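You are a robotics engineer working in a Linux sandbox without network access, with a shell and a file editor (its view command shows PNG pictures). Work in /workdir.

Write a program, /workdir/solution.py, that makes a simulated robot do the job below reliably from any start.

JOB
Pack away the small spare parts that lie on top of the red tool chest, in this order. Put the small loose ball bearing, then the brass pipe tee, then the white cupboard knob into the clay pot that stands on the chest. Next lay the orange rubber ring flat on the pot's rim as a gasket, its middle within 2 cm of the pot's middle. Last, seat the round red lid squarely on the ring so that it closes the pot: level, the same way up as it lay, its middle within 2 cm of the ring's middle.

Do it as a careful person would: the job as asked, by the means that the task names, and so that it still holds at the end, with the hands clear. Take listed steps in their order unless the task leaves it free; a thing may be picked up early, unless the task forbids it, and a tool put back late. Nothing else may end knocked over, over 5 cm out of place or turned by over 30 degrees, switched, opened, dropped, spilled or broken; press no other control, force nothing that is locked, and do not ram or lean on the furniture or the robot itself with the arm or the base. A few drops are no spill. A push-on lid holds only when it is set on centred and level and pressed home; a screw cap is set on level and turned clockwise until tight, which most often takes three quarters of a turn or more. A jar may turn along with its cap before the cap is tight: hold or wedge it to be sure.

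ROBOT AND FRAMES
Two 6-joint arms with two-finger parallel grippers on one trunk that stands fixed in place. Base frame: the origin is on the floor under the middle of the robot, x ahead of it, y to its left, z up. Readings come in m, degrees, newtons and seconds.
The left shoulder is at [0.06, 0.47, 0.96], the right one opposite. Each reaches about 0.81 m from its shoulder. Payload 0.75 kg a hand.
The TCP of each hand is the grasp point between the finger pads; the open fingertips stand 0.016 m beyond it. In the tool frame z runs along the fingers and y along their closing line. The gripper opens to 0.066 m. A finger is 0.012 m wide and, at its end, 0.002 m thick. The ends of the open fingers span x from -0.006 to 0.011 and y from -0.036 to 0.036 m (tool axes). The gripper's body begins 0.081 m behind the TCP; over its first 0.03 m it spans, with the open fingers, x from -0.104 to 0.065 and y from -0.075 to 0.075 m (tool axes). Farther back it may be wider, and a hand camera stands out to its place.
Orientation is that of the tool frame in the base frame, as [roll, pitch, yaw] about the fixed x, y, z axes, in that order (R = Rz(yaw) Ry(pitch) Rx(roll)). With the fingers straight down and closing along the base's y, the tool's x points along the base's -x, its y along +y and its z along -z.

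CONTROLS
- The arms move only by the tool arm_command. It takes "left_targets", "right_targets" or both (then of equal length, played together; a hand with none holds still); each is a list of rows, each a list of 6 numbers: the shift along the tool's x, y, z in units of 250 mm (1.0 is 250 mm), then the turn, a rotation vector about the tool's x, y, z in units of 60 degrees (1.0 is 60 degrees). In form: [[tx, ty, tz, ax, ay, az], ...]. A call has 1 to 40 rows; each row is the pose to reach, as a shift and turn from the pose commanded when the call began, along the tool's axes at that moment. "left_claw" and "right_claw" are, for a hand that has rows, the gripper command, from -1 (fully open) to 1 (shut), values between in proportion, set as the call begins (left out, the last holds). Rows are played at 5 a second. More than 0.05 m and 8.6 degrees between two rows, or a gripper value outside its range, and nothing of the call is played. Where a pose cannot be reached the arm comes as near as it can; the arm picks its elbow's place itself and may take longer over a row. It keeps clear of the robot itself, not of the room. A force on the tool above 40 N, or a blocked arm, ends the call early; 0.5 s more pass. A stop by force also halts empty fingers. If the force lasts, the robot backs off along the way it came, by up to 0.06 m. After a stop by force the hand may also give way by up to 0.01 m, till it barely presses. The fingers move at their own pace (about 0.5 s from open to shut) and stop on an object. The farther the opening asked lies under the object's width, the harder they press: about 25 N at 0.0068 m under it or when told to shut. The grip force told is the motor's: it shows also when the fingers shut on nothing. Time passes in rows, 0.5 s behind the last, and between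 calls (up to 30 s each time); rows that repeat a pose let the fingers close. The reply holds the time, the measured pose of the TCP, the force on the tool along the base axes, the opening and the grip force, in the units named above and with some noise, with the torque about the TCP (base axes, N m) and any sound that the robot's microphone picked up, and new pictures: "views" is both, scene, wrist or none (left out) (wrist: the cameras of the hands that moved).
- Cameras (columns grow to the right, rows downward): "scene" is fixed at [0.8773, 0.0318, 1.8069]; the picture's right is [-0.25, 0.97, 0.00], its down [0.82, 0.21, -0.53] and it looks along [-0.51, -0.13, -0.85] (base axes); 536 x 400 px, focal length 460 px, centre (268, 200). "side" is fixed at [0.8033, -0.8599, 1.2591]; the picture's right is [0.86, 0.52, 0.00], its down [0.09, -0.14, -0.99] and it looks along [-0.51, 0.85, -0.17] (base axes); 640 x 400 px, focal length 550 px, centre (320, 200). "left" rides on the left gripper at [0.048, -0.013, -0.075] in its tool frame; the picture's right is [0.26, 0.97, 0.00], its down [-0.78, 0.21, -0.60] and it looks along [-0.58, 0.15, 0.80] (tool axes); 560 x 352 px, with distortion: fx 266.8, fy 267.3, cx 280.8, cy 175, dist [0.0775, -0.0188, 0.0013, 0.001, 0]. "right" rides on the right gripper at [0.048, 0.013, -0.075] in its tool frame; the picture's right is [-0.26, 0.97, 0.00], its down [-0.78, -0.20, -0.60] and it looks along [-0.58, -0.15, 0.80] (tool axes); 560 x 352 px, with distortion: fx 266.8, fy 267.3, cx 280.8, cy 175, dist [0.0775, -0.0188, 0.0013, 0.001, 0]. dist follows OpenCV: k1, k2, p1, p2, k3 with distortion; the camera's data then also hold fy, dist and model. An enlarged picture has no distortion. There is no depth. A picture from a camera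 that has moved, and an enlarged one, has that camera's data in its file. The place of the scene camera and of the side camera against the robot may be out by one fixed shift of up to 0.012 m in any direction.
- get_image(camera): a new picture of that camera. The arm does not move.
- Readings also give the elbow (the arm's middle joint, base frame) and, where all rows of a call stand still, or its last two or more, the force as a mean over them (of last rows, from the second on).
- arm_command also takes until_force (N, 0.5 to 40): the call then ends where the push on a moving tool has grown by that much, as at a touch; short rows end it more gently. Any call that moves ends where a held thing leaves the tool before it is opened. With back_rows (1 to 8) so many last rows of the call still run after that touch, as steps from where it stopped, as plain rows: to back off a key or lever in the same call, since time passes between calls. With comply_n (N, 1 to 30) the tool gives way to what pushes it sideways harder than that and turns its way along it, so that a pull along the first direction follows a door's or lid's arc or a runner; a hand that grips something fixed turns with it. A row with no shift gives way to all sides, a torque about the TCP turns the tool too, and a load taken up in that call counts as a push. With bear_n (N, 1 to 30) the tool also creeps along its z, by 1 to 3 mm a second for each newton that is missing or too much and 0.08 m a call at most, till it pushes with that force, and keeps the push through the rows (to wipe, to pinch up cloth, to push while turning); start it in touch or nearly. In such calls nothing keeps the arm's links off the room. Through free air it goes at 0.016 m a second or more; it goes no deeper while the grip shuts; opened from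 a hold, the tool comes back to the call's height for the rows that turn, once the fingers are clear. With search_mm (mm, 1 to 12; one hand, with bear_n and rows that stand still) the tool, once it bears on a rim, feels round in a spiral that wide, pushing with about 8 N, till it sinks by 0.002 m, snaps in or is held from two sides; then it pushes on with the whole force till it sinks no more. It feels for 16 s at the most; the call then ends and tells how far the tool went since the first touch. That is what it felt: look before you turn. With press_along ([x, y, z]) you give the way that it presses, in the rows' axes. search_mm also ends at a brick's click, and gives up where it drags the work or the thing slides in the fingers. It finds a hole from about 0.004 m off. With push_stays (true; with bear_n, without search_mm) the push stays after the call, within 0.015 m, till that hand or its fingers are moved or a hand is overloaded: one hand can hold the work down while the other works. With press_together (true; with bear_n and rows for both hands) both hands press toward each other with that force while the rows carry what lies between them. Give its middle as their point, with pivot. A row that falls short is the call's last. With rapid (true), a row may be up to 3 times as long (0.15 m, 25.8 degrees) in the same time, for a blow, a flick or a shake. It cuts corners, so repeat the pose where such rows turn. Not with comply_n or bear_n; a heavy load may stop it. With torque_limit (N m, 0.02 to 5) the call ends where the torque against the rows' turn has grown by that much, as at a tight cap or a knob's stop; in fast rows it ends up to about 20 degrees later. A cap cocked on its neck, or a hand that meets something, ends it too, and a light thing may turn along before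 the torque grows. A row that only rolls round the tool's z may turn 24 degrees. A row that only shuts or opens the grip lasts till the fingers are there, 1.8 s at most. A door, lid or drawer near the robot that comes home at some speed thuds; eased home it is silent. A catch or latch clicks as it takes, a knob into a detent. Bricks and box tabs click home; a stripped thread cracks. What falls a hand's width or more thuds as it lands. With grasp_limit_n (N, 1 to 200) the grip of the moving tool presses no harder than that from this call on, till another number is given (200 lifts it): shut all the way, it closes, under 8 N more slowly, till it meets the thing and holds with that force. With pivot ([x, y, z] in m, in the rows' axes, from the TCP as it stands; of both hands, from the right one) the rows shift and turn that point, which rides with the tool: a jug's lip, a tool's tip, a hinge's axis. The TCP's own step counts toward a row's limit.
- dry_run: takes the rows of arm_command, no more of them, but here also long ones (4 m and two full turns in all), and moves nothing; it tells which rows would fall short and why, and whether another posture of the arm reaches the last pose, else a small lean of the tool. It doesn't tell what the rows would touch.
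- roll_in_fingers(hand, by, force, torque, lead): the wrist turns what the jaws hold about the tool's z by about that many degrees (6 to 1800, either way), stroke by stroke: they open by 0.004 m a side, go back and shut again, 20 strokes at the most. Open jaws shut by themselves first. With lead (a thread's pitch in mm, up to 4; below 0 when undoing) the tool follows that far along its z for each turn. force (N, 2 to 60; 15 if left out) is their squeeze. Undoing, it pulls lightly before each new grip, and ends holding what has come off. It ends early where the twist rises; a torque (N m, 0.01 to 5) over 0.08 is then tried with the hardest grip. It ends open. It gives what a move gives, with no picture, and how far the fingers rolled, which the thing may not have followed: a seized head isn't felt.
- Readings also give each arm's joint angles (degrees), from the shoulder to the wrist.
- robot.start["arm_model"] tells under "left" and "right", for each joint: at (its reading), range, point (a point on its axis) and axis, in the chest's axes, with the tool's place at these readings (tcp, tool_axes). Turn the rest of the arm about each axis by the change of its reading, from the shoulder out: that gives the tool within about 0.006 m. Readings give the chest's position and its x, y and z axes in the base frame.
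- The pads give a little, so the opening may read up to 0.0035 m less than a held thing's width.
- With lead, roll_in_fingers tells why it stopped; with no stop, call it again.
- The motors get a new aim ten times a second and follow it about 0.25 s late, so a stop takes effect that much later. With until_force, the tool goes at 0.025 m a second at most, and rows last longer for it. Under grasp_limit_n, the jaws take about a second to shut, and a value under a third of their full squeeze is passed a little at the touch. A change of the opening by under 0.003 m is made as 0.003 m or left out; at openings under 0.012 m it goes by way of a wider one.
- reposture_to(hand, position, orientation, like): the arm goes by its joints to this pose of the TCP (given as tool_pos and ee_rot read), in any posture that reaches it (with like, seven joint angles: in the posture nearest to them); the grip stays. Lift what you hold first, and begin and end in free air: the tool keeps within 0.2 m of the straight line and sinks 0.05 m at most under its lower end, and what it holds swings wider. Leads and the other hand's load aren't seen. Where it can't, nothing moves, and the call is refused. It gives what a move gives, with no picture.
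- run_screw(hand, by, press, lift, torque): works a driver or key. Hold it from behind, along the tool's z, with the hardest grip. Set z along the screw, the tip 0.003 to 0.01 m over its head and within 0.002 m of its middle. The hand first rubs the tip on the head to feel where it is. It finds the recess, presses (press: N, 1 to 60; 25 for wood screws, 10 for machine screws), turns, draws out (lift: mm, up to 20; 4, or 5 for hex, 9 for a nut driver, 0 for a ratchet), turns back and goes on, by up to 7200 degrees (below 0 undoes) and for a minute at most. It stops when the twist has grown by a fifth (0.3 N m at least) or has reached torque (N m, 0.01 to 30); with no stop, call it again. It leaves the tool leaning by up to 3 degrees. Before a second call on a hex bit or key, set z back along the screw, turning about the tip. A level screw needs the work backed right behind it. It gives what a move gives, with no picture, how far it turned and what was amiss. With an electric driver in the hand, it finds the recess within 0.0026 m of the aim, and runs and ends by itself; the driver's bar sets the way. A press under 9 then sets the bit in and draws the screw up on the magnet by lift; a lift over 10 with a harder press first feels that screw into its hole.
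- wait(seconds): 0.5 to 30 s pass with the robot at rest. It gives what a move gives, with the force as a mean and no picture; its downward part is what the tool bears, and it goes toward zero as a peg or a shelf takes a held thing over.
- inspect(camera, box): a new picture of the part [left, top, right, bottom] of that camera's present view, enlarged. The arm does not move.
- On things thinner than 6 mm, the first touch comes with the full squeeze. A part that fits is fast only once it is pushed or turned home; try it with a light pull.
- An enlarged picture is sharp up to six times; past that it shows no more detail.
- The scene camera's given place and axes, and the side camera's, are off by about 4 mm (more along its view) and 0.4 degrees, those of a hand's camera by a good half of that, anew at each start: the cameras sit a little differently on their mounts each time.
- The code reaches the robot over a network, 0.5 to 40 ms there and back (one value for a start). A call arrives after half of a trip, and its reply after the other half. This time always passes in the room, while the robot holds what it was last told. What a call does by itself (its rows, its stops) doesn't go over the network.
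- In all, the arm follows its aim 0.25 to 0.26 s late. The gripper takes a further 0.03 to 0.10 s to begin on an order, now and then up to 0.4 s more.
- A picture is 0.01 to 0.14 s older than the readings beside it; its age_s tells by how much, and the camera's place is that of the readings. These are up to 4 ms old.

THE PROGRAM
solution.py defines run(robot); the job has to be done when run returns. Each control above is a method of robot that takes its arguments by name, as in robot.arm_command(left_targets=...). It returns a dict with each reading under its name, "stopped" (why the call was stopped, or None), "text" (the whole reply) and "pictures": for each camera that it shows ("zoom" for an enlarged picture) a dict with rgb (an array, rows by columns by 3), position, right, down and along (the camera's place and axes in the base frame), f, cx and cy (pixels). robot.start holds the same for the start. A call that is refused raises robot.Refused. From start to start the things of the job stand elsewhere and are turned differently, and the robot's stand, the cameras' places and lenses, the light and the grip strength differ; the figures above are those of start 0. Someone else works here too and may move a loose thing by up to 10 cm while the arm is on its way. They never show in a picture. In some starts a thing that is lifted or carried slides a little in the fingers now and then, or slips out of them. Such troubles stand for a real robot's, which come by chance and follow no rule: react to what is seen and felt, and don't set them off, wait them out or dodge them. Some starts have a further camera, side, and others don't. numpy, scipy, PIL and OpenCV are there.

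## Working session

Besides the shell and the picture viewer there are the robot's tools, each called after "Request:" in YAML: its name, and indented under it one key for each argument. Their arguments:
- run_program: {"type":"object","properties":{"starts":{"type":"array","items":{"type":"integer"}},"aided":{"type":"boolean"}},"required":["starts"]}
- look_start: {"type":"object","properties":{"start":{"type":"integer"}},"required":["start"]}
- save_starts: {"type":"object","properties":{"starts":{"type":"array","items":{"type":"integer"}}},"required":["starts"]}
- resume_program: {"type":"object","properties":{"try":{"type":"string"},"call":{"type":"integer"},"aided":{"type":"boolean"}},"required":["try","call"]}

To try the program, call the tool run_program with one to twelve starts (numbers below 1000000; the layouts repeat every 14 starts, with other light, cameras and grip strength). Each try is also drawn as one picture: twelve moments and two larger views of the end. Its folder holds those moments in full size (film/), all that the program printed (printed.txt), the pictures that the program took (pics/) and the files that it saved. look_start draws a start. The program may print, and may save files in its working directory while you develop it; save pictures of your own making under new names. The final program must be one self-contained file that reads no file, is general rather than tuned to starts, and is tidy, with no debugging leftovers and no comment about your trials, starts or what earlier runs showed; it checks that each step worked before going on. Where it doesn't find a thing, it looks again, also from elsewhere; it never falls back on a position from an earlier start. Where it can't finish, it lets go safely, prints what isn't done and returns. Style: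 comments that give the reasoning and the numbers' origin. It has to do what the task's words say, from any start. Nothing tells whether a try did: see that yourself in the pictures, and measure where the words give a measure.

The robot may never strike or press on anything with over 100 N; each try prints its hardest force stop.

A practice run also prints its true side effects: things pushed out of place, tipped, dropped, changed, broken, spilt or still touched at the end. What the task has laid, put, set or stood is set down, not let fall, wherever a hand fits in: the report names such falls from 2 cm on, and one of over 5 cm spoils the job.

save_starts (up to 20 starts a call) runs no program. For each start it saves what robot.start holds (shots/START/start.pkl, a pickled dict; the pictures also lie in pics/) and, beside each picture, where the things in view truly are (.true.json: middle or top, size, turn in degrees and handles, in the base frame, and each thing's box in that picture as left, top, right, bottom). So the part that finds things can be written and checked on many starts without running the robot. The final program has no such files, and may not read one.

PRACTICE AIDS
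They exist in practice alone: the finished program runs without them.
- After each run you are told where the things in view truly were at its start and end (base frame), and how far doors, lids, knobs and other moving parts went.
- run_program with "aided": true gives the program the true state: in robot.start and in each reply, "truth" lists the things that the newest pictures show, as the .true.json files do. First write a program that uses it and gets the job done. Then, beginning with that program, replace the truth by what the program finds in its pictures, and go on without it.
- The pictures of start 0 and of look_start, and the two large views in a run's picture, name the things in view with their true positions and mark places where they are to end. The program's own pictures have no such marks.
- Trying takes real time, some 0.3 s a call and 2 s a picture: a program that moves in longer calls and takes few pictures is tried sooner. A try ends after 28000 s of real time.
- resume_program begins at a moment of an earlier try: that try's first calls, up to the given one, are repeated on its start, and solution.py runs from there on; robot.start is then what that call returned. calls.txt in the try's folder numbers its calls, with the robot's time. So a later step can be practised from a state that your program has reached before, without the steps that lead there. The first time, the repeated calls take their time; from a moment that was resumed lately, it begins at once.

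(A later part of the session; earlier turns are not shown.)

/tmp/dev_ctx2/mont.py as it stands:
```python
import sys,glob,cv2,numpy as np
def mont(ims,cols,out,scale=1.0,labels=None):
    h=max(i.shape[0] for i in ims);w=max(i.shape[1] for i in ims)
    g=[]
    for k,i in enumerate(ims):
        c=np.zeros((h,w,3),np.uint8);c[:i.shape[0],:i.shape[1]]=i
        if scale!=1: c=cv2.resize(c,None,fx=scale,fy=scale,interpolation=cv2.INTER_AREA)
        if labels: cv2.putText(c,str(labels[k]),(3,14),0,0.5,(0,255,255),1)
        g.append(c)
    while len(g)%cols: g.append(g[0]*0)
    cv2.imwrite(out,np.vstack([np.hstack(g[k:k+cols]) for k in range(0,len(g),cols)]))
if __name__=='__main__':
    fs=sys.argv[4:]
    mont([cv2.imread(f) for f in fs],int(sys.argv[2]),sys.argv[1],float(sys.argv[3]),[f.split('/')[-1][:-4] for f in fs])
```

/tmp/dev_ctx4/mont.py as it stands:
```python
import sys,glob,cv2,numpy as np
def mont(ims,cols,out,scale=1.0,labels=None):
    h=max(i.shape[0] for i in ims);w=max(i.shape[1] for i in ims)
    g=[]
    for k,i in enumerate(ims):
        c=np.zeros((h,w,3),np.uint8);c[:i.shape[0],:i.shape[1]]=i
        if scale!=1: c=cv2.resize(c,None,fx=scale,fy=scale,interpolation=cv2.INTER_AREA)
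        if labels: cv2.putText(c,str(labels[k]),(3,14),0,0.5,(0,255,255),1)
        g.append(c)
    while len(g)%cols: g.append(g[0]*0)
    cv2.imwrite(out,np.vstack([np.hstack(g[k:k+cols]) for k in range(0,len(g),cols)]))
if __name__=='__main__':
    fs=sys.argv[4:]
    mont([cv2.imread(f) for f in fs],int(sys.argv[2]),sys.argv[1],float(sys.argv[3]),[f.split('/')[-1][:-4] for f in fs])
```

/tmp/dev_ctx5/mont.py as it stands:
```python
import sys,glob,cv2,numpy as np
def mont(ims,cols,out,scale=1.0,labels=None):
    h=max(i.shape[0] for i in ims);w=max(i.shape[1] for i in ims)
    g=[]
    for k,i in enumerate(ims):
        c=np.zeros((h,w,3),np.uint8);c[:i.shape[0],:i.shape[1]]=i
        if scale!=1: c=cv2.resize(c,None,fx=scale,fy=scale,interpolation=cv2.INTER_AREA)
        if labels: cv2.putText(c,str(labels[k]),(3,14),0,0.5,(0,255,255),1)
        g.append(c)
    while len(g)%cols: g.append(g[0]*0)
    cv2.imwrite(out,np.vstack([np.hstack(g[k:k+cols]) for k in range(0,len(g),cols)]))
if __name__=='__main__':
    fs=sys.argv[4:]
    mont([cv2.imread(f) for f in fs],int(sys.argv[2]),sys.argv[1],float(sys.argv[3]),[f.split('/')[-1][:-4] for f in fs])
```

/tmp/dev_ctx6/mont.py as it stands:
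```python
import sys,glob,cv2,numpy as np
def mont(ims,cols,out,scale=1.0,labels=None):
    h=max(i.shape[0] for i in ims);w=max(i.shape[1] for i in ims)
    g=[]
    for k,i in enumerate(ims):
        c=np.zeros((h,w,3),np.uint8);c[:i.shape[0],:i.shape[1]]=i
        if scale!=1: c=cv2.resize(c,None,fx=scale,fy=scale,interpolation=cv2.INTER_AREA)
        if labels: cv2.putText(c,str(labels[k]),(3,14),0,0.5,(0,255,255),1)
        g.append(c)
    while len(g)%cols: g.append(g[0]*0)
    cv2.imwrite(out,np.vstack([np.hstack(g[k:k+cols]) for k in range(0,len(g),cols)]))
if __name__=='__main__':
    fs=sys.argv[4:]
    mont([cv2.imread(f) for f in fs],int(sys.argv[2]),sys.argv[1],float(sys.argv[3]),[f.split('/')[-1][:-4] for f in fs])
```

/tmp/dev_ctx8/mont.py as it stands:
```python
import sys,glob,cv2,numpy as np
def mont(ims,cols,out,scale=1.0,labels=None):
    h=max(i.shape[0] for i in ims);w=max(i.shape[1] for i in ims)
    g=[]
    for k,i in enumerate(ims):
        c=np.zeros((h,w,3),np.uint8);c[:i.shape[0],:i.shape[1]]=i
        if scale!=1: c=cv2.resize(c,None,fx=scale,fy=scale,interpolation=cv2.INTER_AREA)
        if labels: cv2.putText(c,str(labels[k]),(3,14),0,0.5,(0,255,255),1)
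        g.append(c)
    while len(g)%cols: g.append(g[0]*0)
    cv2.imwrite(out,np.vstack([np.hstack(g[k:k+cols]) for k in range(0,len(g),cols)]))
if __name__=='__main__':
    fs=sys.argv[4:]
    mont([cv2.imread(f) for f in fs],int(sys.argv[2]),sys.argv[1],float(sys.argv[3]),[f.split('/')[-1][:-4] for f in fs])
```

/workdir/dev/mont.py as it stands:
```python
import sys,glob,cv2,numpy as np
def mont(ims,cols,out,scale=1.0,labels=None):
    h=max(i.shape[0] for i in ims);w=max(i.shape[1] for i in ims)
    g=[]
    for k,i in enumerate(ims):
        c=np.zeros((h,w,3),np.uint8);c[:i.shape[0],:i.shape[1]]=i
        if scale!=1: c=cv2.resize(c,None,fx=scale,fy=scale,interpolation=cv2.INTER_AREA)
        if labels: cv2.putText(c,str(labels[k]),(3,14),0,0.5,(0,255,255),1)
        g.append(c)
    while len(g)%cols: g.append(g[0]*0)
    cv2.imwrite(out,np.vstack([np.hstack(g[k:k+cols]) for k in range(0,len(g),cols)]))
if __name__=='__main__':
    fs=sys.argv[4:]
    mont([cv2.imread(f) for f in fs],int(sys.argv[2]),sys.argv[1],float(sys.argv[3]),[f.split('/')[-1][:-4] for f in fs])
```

Request:
run_program:
  starts: [412,413,414,415,416,417,418,419,420,421,422,423]

```text
start 412: the program ran to its end; ended at 262 s after 146 calls; force stops 0; side effects: none; picture: runs/032_start412/film.png
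truly, at the start (base frame, m): ball bearing middle [0.323, -0.148, 0.903], turned 8.0 degrees; clay pot middle [0.486, -0.06, 0.934], turned 90.0 degrees; pipe tee middle [0.477, -0.145, 0.907], turned -46.0 degrees; cupboard knob middle [0.416, -0.186, 0.91], turned 115.0 degrees; rubber jar ring middle [0.529, 0.202, 0.899], turned -110.0 degrees; spare jar lid middle [0.413, 0.164, 0.903], turned 53.0 degrees; bearing block middle [0.466, -0.32, 0.935], turned -98.0 degrees; tool chest spanners drawer middle [0.453, -0.08, 0.817], slid to 0.0 (shut 0.0, open 0.304); tool chest sockets drawer middle [0.45, -0.08, 0.747], slid to 0.0 (shut 0.0, open 0.304)
truly, at the end (base frame, m): ball bearing middle [0.492, -0.053, 0.909], turned -2.0 degrees; clay pot middle [0.486, -0.06, 0.934], turned 90.0 degrees; pipe tee middle [0.488, -0.058, 0.923], turned -53.0 degrees; cupboard knob middle [0.494, -0.053, 0.944], turned 123.0 degrees; rubber jar ring middle [0.487, -0.06, 0.971], turned -148.0 degrees; spare jar lid middle [0.487, -0.06, 0.978], turned 40.0 degrees; bearing block middle [0.466, -0.32, 0.935], turned -98.0 degrees
truly, parts that move: tool chest spanners drawer slides from 0 (shut) to 304 (open) mm: 0 at the start, 0 to 0 on the way, 0 at the end; tool chest sockets drawer slides from 0 (shut) to 304 (open) mm: 0 at the start, 0 to 0 on the way, 0 at the end; tool chest drivers drawer slides from 0 (shut) to 304 (open) mm: 0 at the start, 0 to 0 on the way, 0 at the end; tool chest pliers drawer slides from 0 (shut) to 304 (open) mm: 0 at the start, 0 to 0 on the way, 0 at the end; tool chest clamps drawer slides from 0 (shut) to 304 (open) mm: 0 at the start, 0 to 0 on the way, 0 at the end
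The three parts are in the pot, and ring and lid close it.

start 413: the program ran to its end; ended at 271 s after 135 calls; force stops 0; side effects: none; picture: runs/032_start413/film.png
truly, at the start (base frame, m): ball bearing middle [0.474, -0.167, 0.903], turned -81.0 degrees; clay pot middle [0.521, -0.052, 0.934], turned -122.0 degrees; pipe tee middle [0.551, -0.169, 0.907], turned 6.0 degrees; cupboard knob middle [0.436, -0.07, 0.91], turned -106.0 degrees; rubber jar ring middle [0.664, 0.21, 0.899], turned -131.0 degrees; spare jar lid middle [0.415, 0.169, 0.903], turned 97.0 degrees; tool chest spanners drawer middle [0.503, -0.03, 0.817], slid to 0.0 (shut 0.0, open 0.304)
truly, at the end (base frame, m): ball bearing middle [0.527, -0.045, 0.909], turned -74.0 degrees; clay pot middle [0.521, -0.052, 0.934], turned -122.0 degrees; pipe tee middle [0.523, -0.054, 0.923], turned 146.0 degrees; cupboard knob middle [0.533, -0.04, 0.944], turned -124.0 degrees; rubber jar ring middle [0.52, -0.051, 0.971], turned -177.0 degrees; spare jar lid middle [0.52, -0.05, 0.978], turned 80.0 degrees
truly, parts that move: tool chest spanners drawer slides from 0 (shut) to 304 (open) mm: 0 at the start, 0 to 0 on the way, 0 at the end; tool chest sockets drawer slides from 0 (shut) to 304 (open) mm: 0 at the start, 0 to 0 on the way, 0 at the end; tool chest drivers drawer slides from 0 (shut) to 304 (open) mm: 0 at the start, 0 to 0 on the way, 0 at the end; tool chest pliers drawer slides from 0 (shut) to 304 (open) mm: 0 at the start, 0 to 0 on the way, 0 at the end
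The three parts are in the pot, and ring and lid close it.

start 414: the program ran to its end; ended at 250 s after 122 calls; force stops 5, the hardest at 40 N; side effects: none; picture: runs/032_start414/film.png
truly, at the start (base frame, m): ball bearing middle [0.313, -0.078, 0.903], turned -159.0 degrees; clay pot middle [0.494, -0.033, 0.934], turned 2.0 degrees; pipe tee middle [0.368, -0.026, 0.907], turned -160.0 degrees; cupboard knob middle [0.331, 0.074, 0.91], turned -94.0 degrees; rubber jar ring middle [0.511, 0.176, 0.899], turned 64.0 degrees; spare jar lid middle [0.393, 0.219, 0.903], turned 140.0 degrees; bearing block middle [0.39, -0.212, 0.935], turned -98.0 degrees; tool chest spanners drawer middle [0.453, 0.07, 0.817], slid to 0.0 (shut 0.0, open 0.304); tool chest sockets drawer middle [0.45, 0.07, 0.747], slid to 0.0 (shut 0.0, open 0.304)
truly, at the end (base frame, m): ball bearing middle [0.498, -0.027, 0.909], turned -178.0 degrees; clay pot middle [0.494, -0.033, 0.934], turned 2.0 degrees; pipe tee middle [0.501, -0.038, 0.923], turned -133.0 degrees; cupboard knob middle [0.501, -0.026, 0.944], turned -102.0 degrees; rubber jar ring middle [0.494, -0.034, 0.971], turned 52.0 degrees; spare jar lid middle [0.494, -0.035, 0.978], turned 122.0 degrees
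truly, parts that move: tool chest spanners drawer slides from 0 (shut) to 304 (open) mm: 0 at the start, 0 to 0 on the way, 0 at the end; tool chest sockets drawer slides from 0 (shut) to 304 (open) mm: 0 at the start, 0 to 0 on the way, 0 at the end; tool chest drivers drawer slides from 0 (shut) to 304 (open) mm: 0 at the start, 0 to 0 on the way, 0 at the end; tool chest pliers drawer slides from 0 (shut) to 304 (open) mm: 0 at the start, 0 to 0 on the way, 0 at the end; tool chest clamps drawer slides from 0 (shut) to 304 (open) mm: 0 at the start, 0 to 0 on the way, 0 at the end
The three parts are in the pot, and ring and lid close it.

start 415: the program ran to its end; ended at 244 s after 131 calls; force stops 0; side effects: none; picture: runs/032_start415/film.png
truly, at the start (base frame, m): ball bearing middle [0.332, -0.051, 0.903], turned 111.0 degrees; clay pot middle [0.462, 0.027, 0.934], turned 163.0 degrees; pipe tee middle [0.498, -0.098, 0.907], turned 153.0 degrees; cupboard knob middle [0.317, 0.012, 0.91], turned 158.0 degrees; rubber jar ring middle [0.48, 0.244, 0.899], turned 158.0 degrees; spare jar lid middle [0.316, 0.197, 0.903], turned -83.0 degrees; bearing block middle [0.39, -0.166, 0.935], turned -98.0 degrees; tool chest spanners drawer middle [0.453, 0.02, 0.817], slid to 0.0 (shut 0.0, open 0.304)
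truly, at the end (base frame, m): ball bearing middle [0.464, 0.019, 0.909], turned 128.0 degrees; clay pot middle [0.46, 0.025, 0.934], turned 165.0 degrees; pipe tee middle [0.463, 0.023, 0.923], turned 155.0 degrees; cupboard knob middle [0.466, 0.017, 0.944], turned 172.0 degrees; rubber jar ring middle [0.462, 0.024, 0.971], turned 125.0 degrees; spare jar lid middle [0.462, 0.024, 0.978], turned -99.0 degrees
truly, parts that move: tool chest spanners drawer slides from 0 (shut) to 304 (open) mm: 0 at the start, 0 to 0 on the way, 0 at the end; tool chest sockets drawer slides from 0 (shut) to 304 (open) mm: 0 at the start, 0 to 0 on the way, 0 at the end; tool chest drivers drawer slides from 0 (shut) to 304 (open) mm: 0 at the start, 0 to 0 on the way, 0 at the end; tool chest pliers drawer slides from 0 (shut) to 304 (open) mm: 0 at the start, 0 to 0 on the way, 0 at the end; tool chest clamps drawer slides from 0 (shut) to 304 (open) mm: 0 at the start, 0 to 0 on the way, 0 at the end
The three parts are in the pot, and ring and lid close it.

start 416: the program ran to its end; ended at 244 s after 131 calls; force stops 2, the hardest at 40 N; side effects: none; picture: runs/032_start416/film.png
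truly, at the start (base frame, m): ball bearing middle [0.321, -0.086, 0.903], turned 103.0 degrees; clay pot middle [0.503, -0.008, 0.934], turned 4.0 degrees; pipe tee middle [0.485, -0.115, 0.907], turned 51.0 degrees; cupboard knob middle [0.372, -0.014, 0.91], turned 31.0 degrees; rubber jar ring middle [0.663, 0.222, 0.899], turned -147.0 degrees; spare jar lid middle [0.519, 0.258, 0.903], turned 44.0 degrees; bearing block middle [0.472, -0.22, 0.935], turned -98.0 degrees; tool chest spanners drawer middle [0.453, 0.02, 0.817], slid to 0.0 (shut 0.0, open 0.304)
truly, at the end (base frame, m): ball bearing middle [0.504, -0.003, 0.909], turned 91.0 degrees; clay pot middle [0.499, -0.009, 0.934], turned 4.0 degrees; pipe tee middle [0.497, -0.01, 0.923], turned 50.0 degrees; cupboard knob middle [0.508, -0.014, 0.944], turned 46.0 degrees; rubber jar ring middle [0.5, -0.008, 0.971], turned -165.0 degrees; spare jar lid middle [0.5, -0.011, 0.978], turned 21.0 degrees
truly, parts that move: tool chest spanners drawer slides from 0 (shut) to 304 (open) mm: 0 at the start, 0 to 0 on the way, 0 at the end; tool chest sockets drawer slides from 0 (shut) to 304 (open) mm: 0 at the start, 0 to 0 on the way, 0 at the end; tool chest drivers drawer slides from 0 (shut) to 304 (open) mm: 0 at the start, 0 to 0 on the way, 0 at the end; tool chest pliers drawer slides from 0 (shut) to 304 (open) mm: 0 at the start, 0 to 0 on the way, 0 at the end; tool chest clamps drawer slides from 0 (shut) to 304 (open) mm: 0 at the start, 0 to 0 on the way, 0 at the end
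pipe tee: it lies otherwise than the grip was planned for
The three parts are in the pot, and ring and lid close it.

start 417: the program ran to its end; ended at 230 s after 112 calls; force stops 0; side effects: none; picture: runs/032_start417/film.png
truly, at the start (base frame, m): ball bearing middle [0.334, 0.008, 0.903], turned -5.0 degrees; clay pot middle [0.433, 0.047, 0.934], turned -92.0 degrees; pipe tee middle [0.464, -0.069, 0.907], turned 37.0 degrees; cupboard knob middle [0.37, -0.059, 0.91], turned 93.0 degrees; rubber jar ring middle [0.601, 0.089, 0.899], turned 76.0 degrees; spare jar lid middle [0.387, 0.255, 0.903], turned 14.0 degrees; bearing block middle [0.448, -0.22, 0.935], turned -98.0 degrees; tool chest spanners drawer middle [0.453, 0.02, 0.817], slid to 0.0 (shut 0.0, open 0.304)
truly, at the end (base frame, m): ball bearing middle [0.433, 0.042, 0.909], turned 13.0 degrees; clay pot middle [0.431, 0.047, 0.934], turned -93.0 degrees; pipe tee middle [0.429, 0.047, 0.923], turned 52.0 degrees; cupboard knob middle [0.431, 0.048, 0.944], turned 84.0 degrees; rubber jar ring middle [0.432, 0.048, 0.971], turned 70.0 degrees; spare jar lid middle [0.432, 0.046, 0.978], turned 4.0 degrees
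truly, parts that move: tool chest spanners drawer slides from 0 (shut) to 304 (open) mm: 0 at the start, 0 to 0 on the way, 0 at the end; tool chest sockets drawer slides from 0 (shut) to 304 (open) mm: 0 at the start, 0 to 0 on the way, 0 at the end; tool chest drivers drawer slides from 0 (shut) to 304 (open) mm: 0 at the start, 0 to 0 on the way, 0 at the end
The three parts are in the pot, and ring and lid close it.

start 418: the program ran to its end; ended at 196 s after 122 calls; force stops 0; side effects: none; picture: runs/032_start418/film.png
truly, at the start (base frame, m): ball bearing middle [0.311, 0.011, 0.903], turned -130.0 degrees; clay pot middle [0.394, 0.135, 0.934], turned 98.0 degrees; pipe tee middle [0.488, 0.027, 0.907], turned -124.0 degrees; cupboard knob middle [0.381, 0.025, 0.91], turned -160.0 degrees; rubber jar ring middle [0.636, 0.211, 0.899], turned -73.0 degrees; spare jar lid middle [0.5, 0.191, 0.903], turned 10.0 degrees; tool chest spanners drawer middle [0.453, 0.12, 0.817], slid to 0.0 (shut 0.0, open 0.304)
truly, at the end (base frame, m): ball bearing middle [0.397, 0.135, 0.909], turned -114.0 degrees; clay pot middle [0.395, 0.135, 0.934], turned 99.0 degrees; pipe tee middle [0.397, 0.131, 0.923], turned -121.0 degrees; cupboard knob middle [0.402, 0.131, 0.944], turned -174.0 degrees; rubber jar ring middle [0.396, 0.136, 0.971], turned -103.0 degrees; spare jar lid middle [0.396, 0.135, 0.978], turned 2.0 degrees
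truly, parts that move: tool chest spanners drawer slides from 0 (shut) to 304 (open) mm: 0 at the start, 0 to 0 on the way, 0 at the end; tool chest sockets drawer slides from 0 (shut) to 304 (open) mm: 0 at the start, 0 to 0 on the way, 0 at the end; tool chest drivers drawer slides from 0 (shut) to 304 (open) mm: 0 at the start, 0 to 0 on the way, 0 at the end; tool chest pliers drawer slides from 0 (shut) to 304 (open) mm: 0 at the start, 0 to 0 on the way, 0 at the end; tool chest clamps drawer slides from 0 (shut) to 304 (open) mm: 0 at the start, 0 to 0 on the way, 0 at the end
pipe tee: it lies otherwise than the grip was planned for
pipe tee: it lies otherwise than the grip was planned for
The three parts are in the pot, and ring and lid close it.

start 419: the program ran to its end; ended at 219 s after 113 calls; force stops 0; side effects: none; picture: runs/032_start419/film.png
truly, at the start (base frame, m): ball bearing middle [0.458, -0.024, 0.903], turned 13.0 degrees; clay pot middle [0.427, 0.072, 0.934], turned 9.0 degrees; pipe tee middle [0.452, -0.082, 0.907], turned 169.0 degrees; cupboard knob middle [0.344, 0.098, 0.91], turned -123.0 degrees; rubber jar ring middle [0.484, 0.331, 0.899], turned 34.0 degrees; spare jar lid middle [0.332, 0.274, 0.903], turned -15.0 degrees; bearing block middle [0.39, -0.139, 0.935], turned -98.0 degrees; tool chest spanners drawer middle [0.453, 0.07, 0.817], slid to 0.0 (shut 0.0, open 0.304)
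truly, at the end (base frame, m): ball bearing middle [0.432, 0.078, 0.909], turned -34.0 degrees; clay pot middle [0.426, 0.072, 0.934], turned 9.0 degrees; pipe tee middle [0.425, 0.072, 0.923], turned 133.0 degrees; cupboard knob middle [0.431, 0.064, 0.944], turned -146.0 degrees; rubber jar ring middle [0.426, 0.072, 0.971], turned -34.0 degrees; spare jar lid middle [0.425, 0.071, 0.978], turned -71.0 degrees
truly, parts that move: tool chest spanners drawer slides from 0 (shut) to 304 (open) mm: 0 at the start, 0 to 0 on the way, 0 at the end; tool chest sockets drawer slides from 0 (shut) to 304 (open) mm: 0 at the start, 0 to 0 on the way, 0 at the end; tool chest drivers drawer slides from 0 (shut) to 304 (open) mm: 0 at the start, 0 to 0 on the way, 0 at the end; tool chest pliers drawer slides from 0 (shut) to 304 (open) mm: 0 at the start, 0 to 0 on the way, 0 at the end
The three parts are in the pot, and ring and lid close it.

start 420: the program ran to its end; ended at 210 s after 113 calls; force stops 1, the hardest at 40 N; side effects: none; picture: runs/032_start420/film.png
truly, at the start (base frame, m): ball bearing middle [0.389, -0.045, 0.903], turned 64.0 degrees; clay pot middle [0.487, 0.092, 0.934], turned -60.0 degrees; pipe tee middle [0.454, -0.007, 0.907], turned -172.0 degrees; cupboard knob middle [0.314, 0.015, 0.91], turned 145.0 degrees; rubber jar ring middle [0.588, 0.208, 0.899], turned 11.0 degrees; spare jar lid middle [0.331, 0.094, 0.903], turned 25.0 degrees; bearing block middle [0.417, -0.17, 0.935], turned -98.0 degrees; tool chest spanners drawer middle [0.453, 0.07, 0.817], slid to 0.0 (shut 0.0, open 0.304); tool chest sockets drawer middle [0.45, 0.07, 0.747], slid to 0.0 (shut 0.0, open 0.304)
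truly, at the end (base frame, m): ball bearing middle [0.488, 0.088, 0.909], turned 84.0 degrees; clay pot middle [0.486, 0.092, 0.934], turned -59.0 degrees; pipe tee middle [0.478, 0.093, 0.923], turned 128.0 degrees; cupboard knob middle [0.493, 0.087, 0.944], turned 170.0 degrees; rubber jar ring middle [0.486, 0.091, 0.971], turned -11.0 degrees; spare jar lid middle [0.486, 0.091, 0.978], turned 63.0 degrees
truly, parts that move: tool chest spanners drawer slides from 0 (shut) to 304 (open) mm: 0 at the start, 0 to 0 on the way, 0 at the end; tool chest sockets drawer slides from 0 (shut) to 304 (open) mm: 0 at the start, 0 to 0 on the way, 0 at the end; tool chest drivers drawer slides from 0 (shut) to 304 (open) mm: 0 at the start, 0 to 0 on the way, 0 at the end; tool chest pliers drawer slides from 0 (shut) to 304 (open) mm: 0 at the start, 0 to 0 on the way, 0 at the end; tool chest clamps drawer slides from 0 (shut) to 304 (open) mm: 0 at the start, 0 to 0 on the way, 0 at the end
The three parts are in the pot, and ring and lid close it.

start 421: the program ran to its end; ended at 264 s after 132 calls; force stops 0; side effects: none; picture: runs/032_start421/film.png
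truly, at the start (base frame, m): ball bearing middle [0.365, -0.046, 0.903], turned 14.0 degrees; clay pot middle [0.535, 0.045, 0.934], turned -26.0 degrees; pipe tee middle [0.541, -0.047, 0.907], turned -142.0 degrees; cupboard knob middle [0.369, 0.006, 0.91], turned -5.0 degrees; rubber jar ring middle [0.628, 0.202, 0.899], turned -37.0 degrees; spare jar lid middle [0.383, 0.162, 0.903], turned -146.0 degrees; bearing block middle [0.538, -0.22, 0.935], turned -98.0 degrees; tool chest spanners drawer middle [0.503, 0.02, 0.817], slid to 0.0 (shut 0.0, open 0.304)
truly, at the end (base frame, m): ball bearing middle [0.539, 0.041, 0.909], turned 53.0 degrees; clay pot middle [0.534, 0.045, 0.934], turned -26.0 degrees; pipe tee middle [0.525, 0.041, 0.931], turned 3.0 degrees; cupboard knob middle [0.548, 0.034, 0.95], turned 15.0 degrees; rubber jar ring middle [0.534, 0.045, 0.971], turned -58.0 degrees; spare jar lid middle [0.535, 0.045, 0.978], turned -146.0 degrees
truly, parts that move: tool chest spanners drawer slides from 0 (shut) to 304 (open) mm: 0 at the start, 0 to 0 on the way, 0 at the end; tool chest sockets drawer slides from 0 (shut) to 304 (open) mm: 0 at the start, 0 to 0 on the way, 0 at the end; tool chest drivers drawer slides from 0 (shut) to 304 (open) mm: 0 at the start, 0 to 0 on the way, 0 at the end; tool chest pliers drawer slides from 0 (shut) to 304 (open) mm: 0 at the start, 0 to 0 on the way, 0 at the end; tool chest clamps drawer slides from 0 (shut) to 304 (open) mm: 0 at the start, 0 to 0 on the way, 0 at the end
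The three parts are in the pot, and ring and lid close it.

start 422: the program ran to its end; ended at 294 s after 140 calls; force stops 0; side effects: none; picture: runs/032_start422/film.png
truly, at the start (base frame, m): ball bearing middle [0.441, -0.097, 0.903], turned -115.0 degrees; clay pot middle [0.499, 0.043, 0.934], turned -176.0 degrees; pipe tee middle [0.491, -0.124, 0.907], turned -87.0 degrees; cupboard knob middle [0.459, -0.04, 0.91], turned 139.0 degrees; rubber jar ring middle [0.414, 0.162, 0.899], turned -1.0 degrees; spare jar lid middle [0.468, 0.271, 0.903], turned 7.0 degrees; bearing block middle [0.45, -0.22, 0.935], turned -98.0 degrees; tool chest spanners drawer middle [0.453, 0.02, 0.817], slid to 0.0 (shut 0.0, open 0.304)
truly, at the end (base frame, m): ball bearing middle [0.502, 0.036, 0.909], turned -76.0 degrees; clay pot middle [0.499, 0.042, 0.934], turned -175.0 degrees; pipe tee middle [0.506, 0.041, 0.923], turned -127.0 degrees; cupboard knob middle [0.505, 0.032, 0.944], turned 111.0 degrees; rubber jar ring middle [0.498, 0.043, 0.971], turned -4.0 degrees; spare jar lid middle [0.499, 0.041, 0.978], turned -7.0 degrees
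truly, parts that move: tool chest spanners drawer slides from 0 (shut) to 304 (open) mm: 0 at the start, 0 to 0 on the way, 0 at the end; tool chest sockets drawer slides from 0 (shut) to 304 (open) mm: 0 at the start, 0 to 0 on the way, 0 at the end; tool chest drivers drawer slides from 0 (shut) to 304 (open) mm: 0 at the start, 0 to 0 on the way, 0 at the end; tool chest pliers drawer slides from 0 (shut) to 304 (open) mm: 0 at the start, 0 to 0 on the way, 0 at the end
The three parts are in the pot, and ring and lid close it.

start 423: the program ran to its end; ended at 259 s after 134 calls; force stops 0; side effects: none; picture: runs/032_start423/film.png
truly, at the start (base frame, m): ball bearing middle [0.358, -0.133, 0.903], turned 122.0 degrees; clay pot middle [0.495, 0.047, 0.934], turned 49.0 degrees; pipe tee middle [0.475, -0.044, 0.907], turned 140.0 degrees; cupboard knob middle [0.374, 0.018, 0.91], turned -157.0 degrees; rubber jar ring middle [0.534, 0.238, 0.899], turned 6.0 degrees; spare jar lid middle [0.328, 0.256, 0.903], turned 172.0 degrees; bearing block middle [0.463, -0.22, 0.935], turned -98.0 degrees; tool chest spanners drawer middle [0.453, 0.02, 0.817], slid to 0.0 (shut 0.0, open 0.304)
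truly, at the end (base frame, m): ball bearing middle [0.496, 0.048, 0.909], turned 120.0 degrees; clay pot middle [0.495, 0.047, 0.934], turned 49.0 degrees; pipe tee middle [0.487, 0.048, 0.923], turned 106.0 degrees; cupboard knob middle [0.502, 0.032, 0.944], turned -133.0 degrees; rubber jar ring middle [0.496, 0.046, 0.971], turned -15.0 degrees; spare jar lid middle [0.495, 0.045, 0.978], turned 166.0 degrees
truly, parts that move: tool chest spanners drawer slides from 0 (shut) to 304 (open) mm: 0 at the start, 0 to 0 on the way, 0 at the end; tool chest sockets drawer slides from 0 (shut) to 304 (open) mm: 0 at the start, 0 to 0 on the way, 0 at the end; tool chest drivers drawer slides from 0 (shut) to 304 (open) mm: 0 at the start, 0 to 0 on the way, 0 at the end; tool chest pliers drawer slides from 0 (shut) to 304 (open) mm: 0 at the start, 0 to 0 on the way, 0 at the end
The three parts are in the pot, and ring and lid close it.
```

```bash
cd /workdir && python3 - <<'E'
import sys,glob,cv2
sys.path.insert(0,'dev')
from mont import mont
ims=[];labs=[]
for d in sorted(glob.glob('runs/032_start*')):
    f=sorted(glob.glob(d+'/pics/*_zoom.png'))[-1]; ims.append(cv2.imread(f)); labs.append(d[-3:])
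mont(ims,4,'/tmp/a.png',0.7,labs)
E
cmp solution.py runs/032_start423/solution.py && echo "solution.py is the tested file"
```

```text
solution.py is the tested file
```

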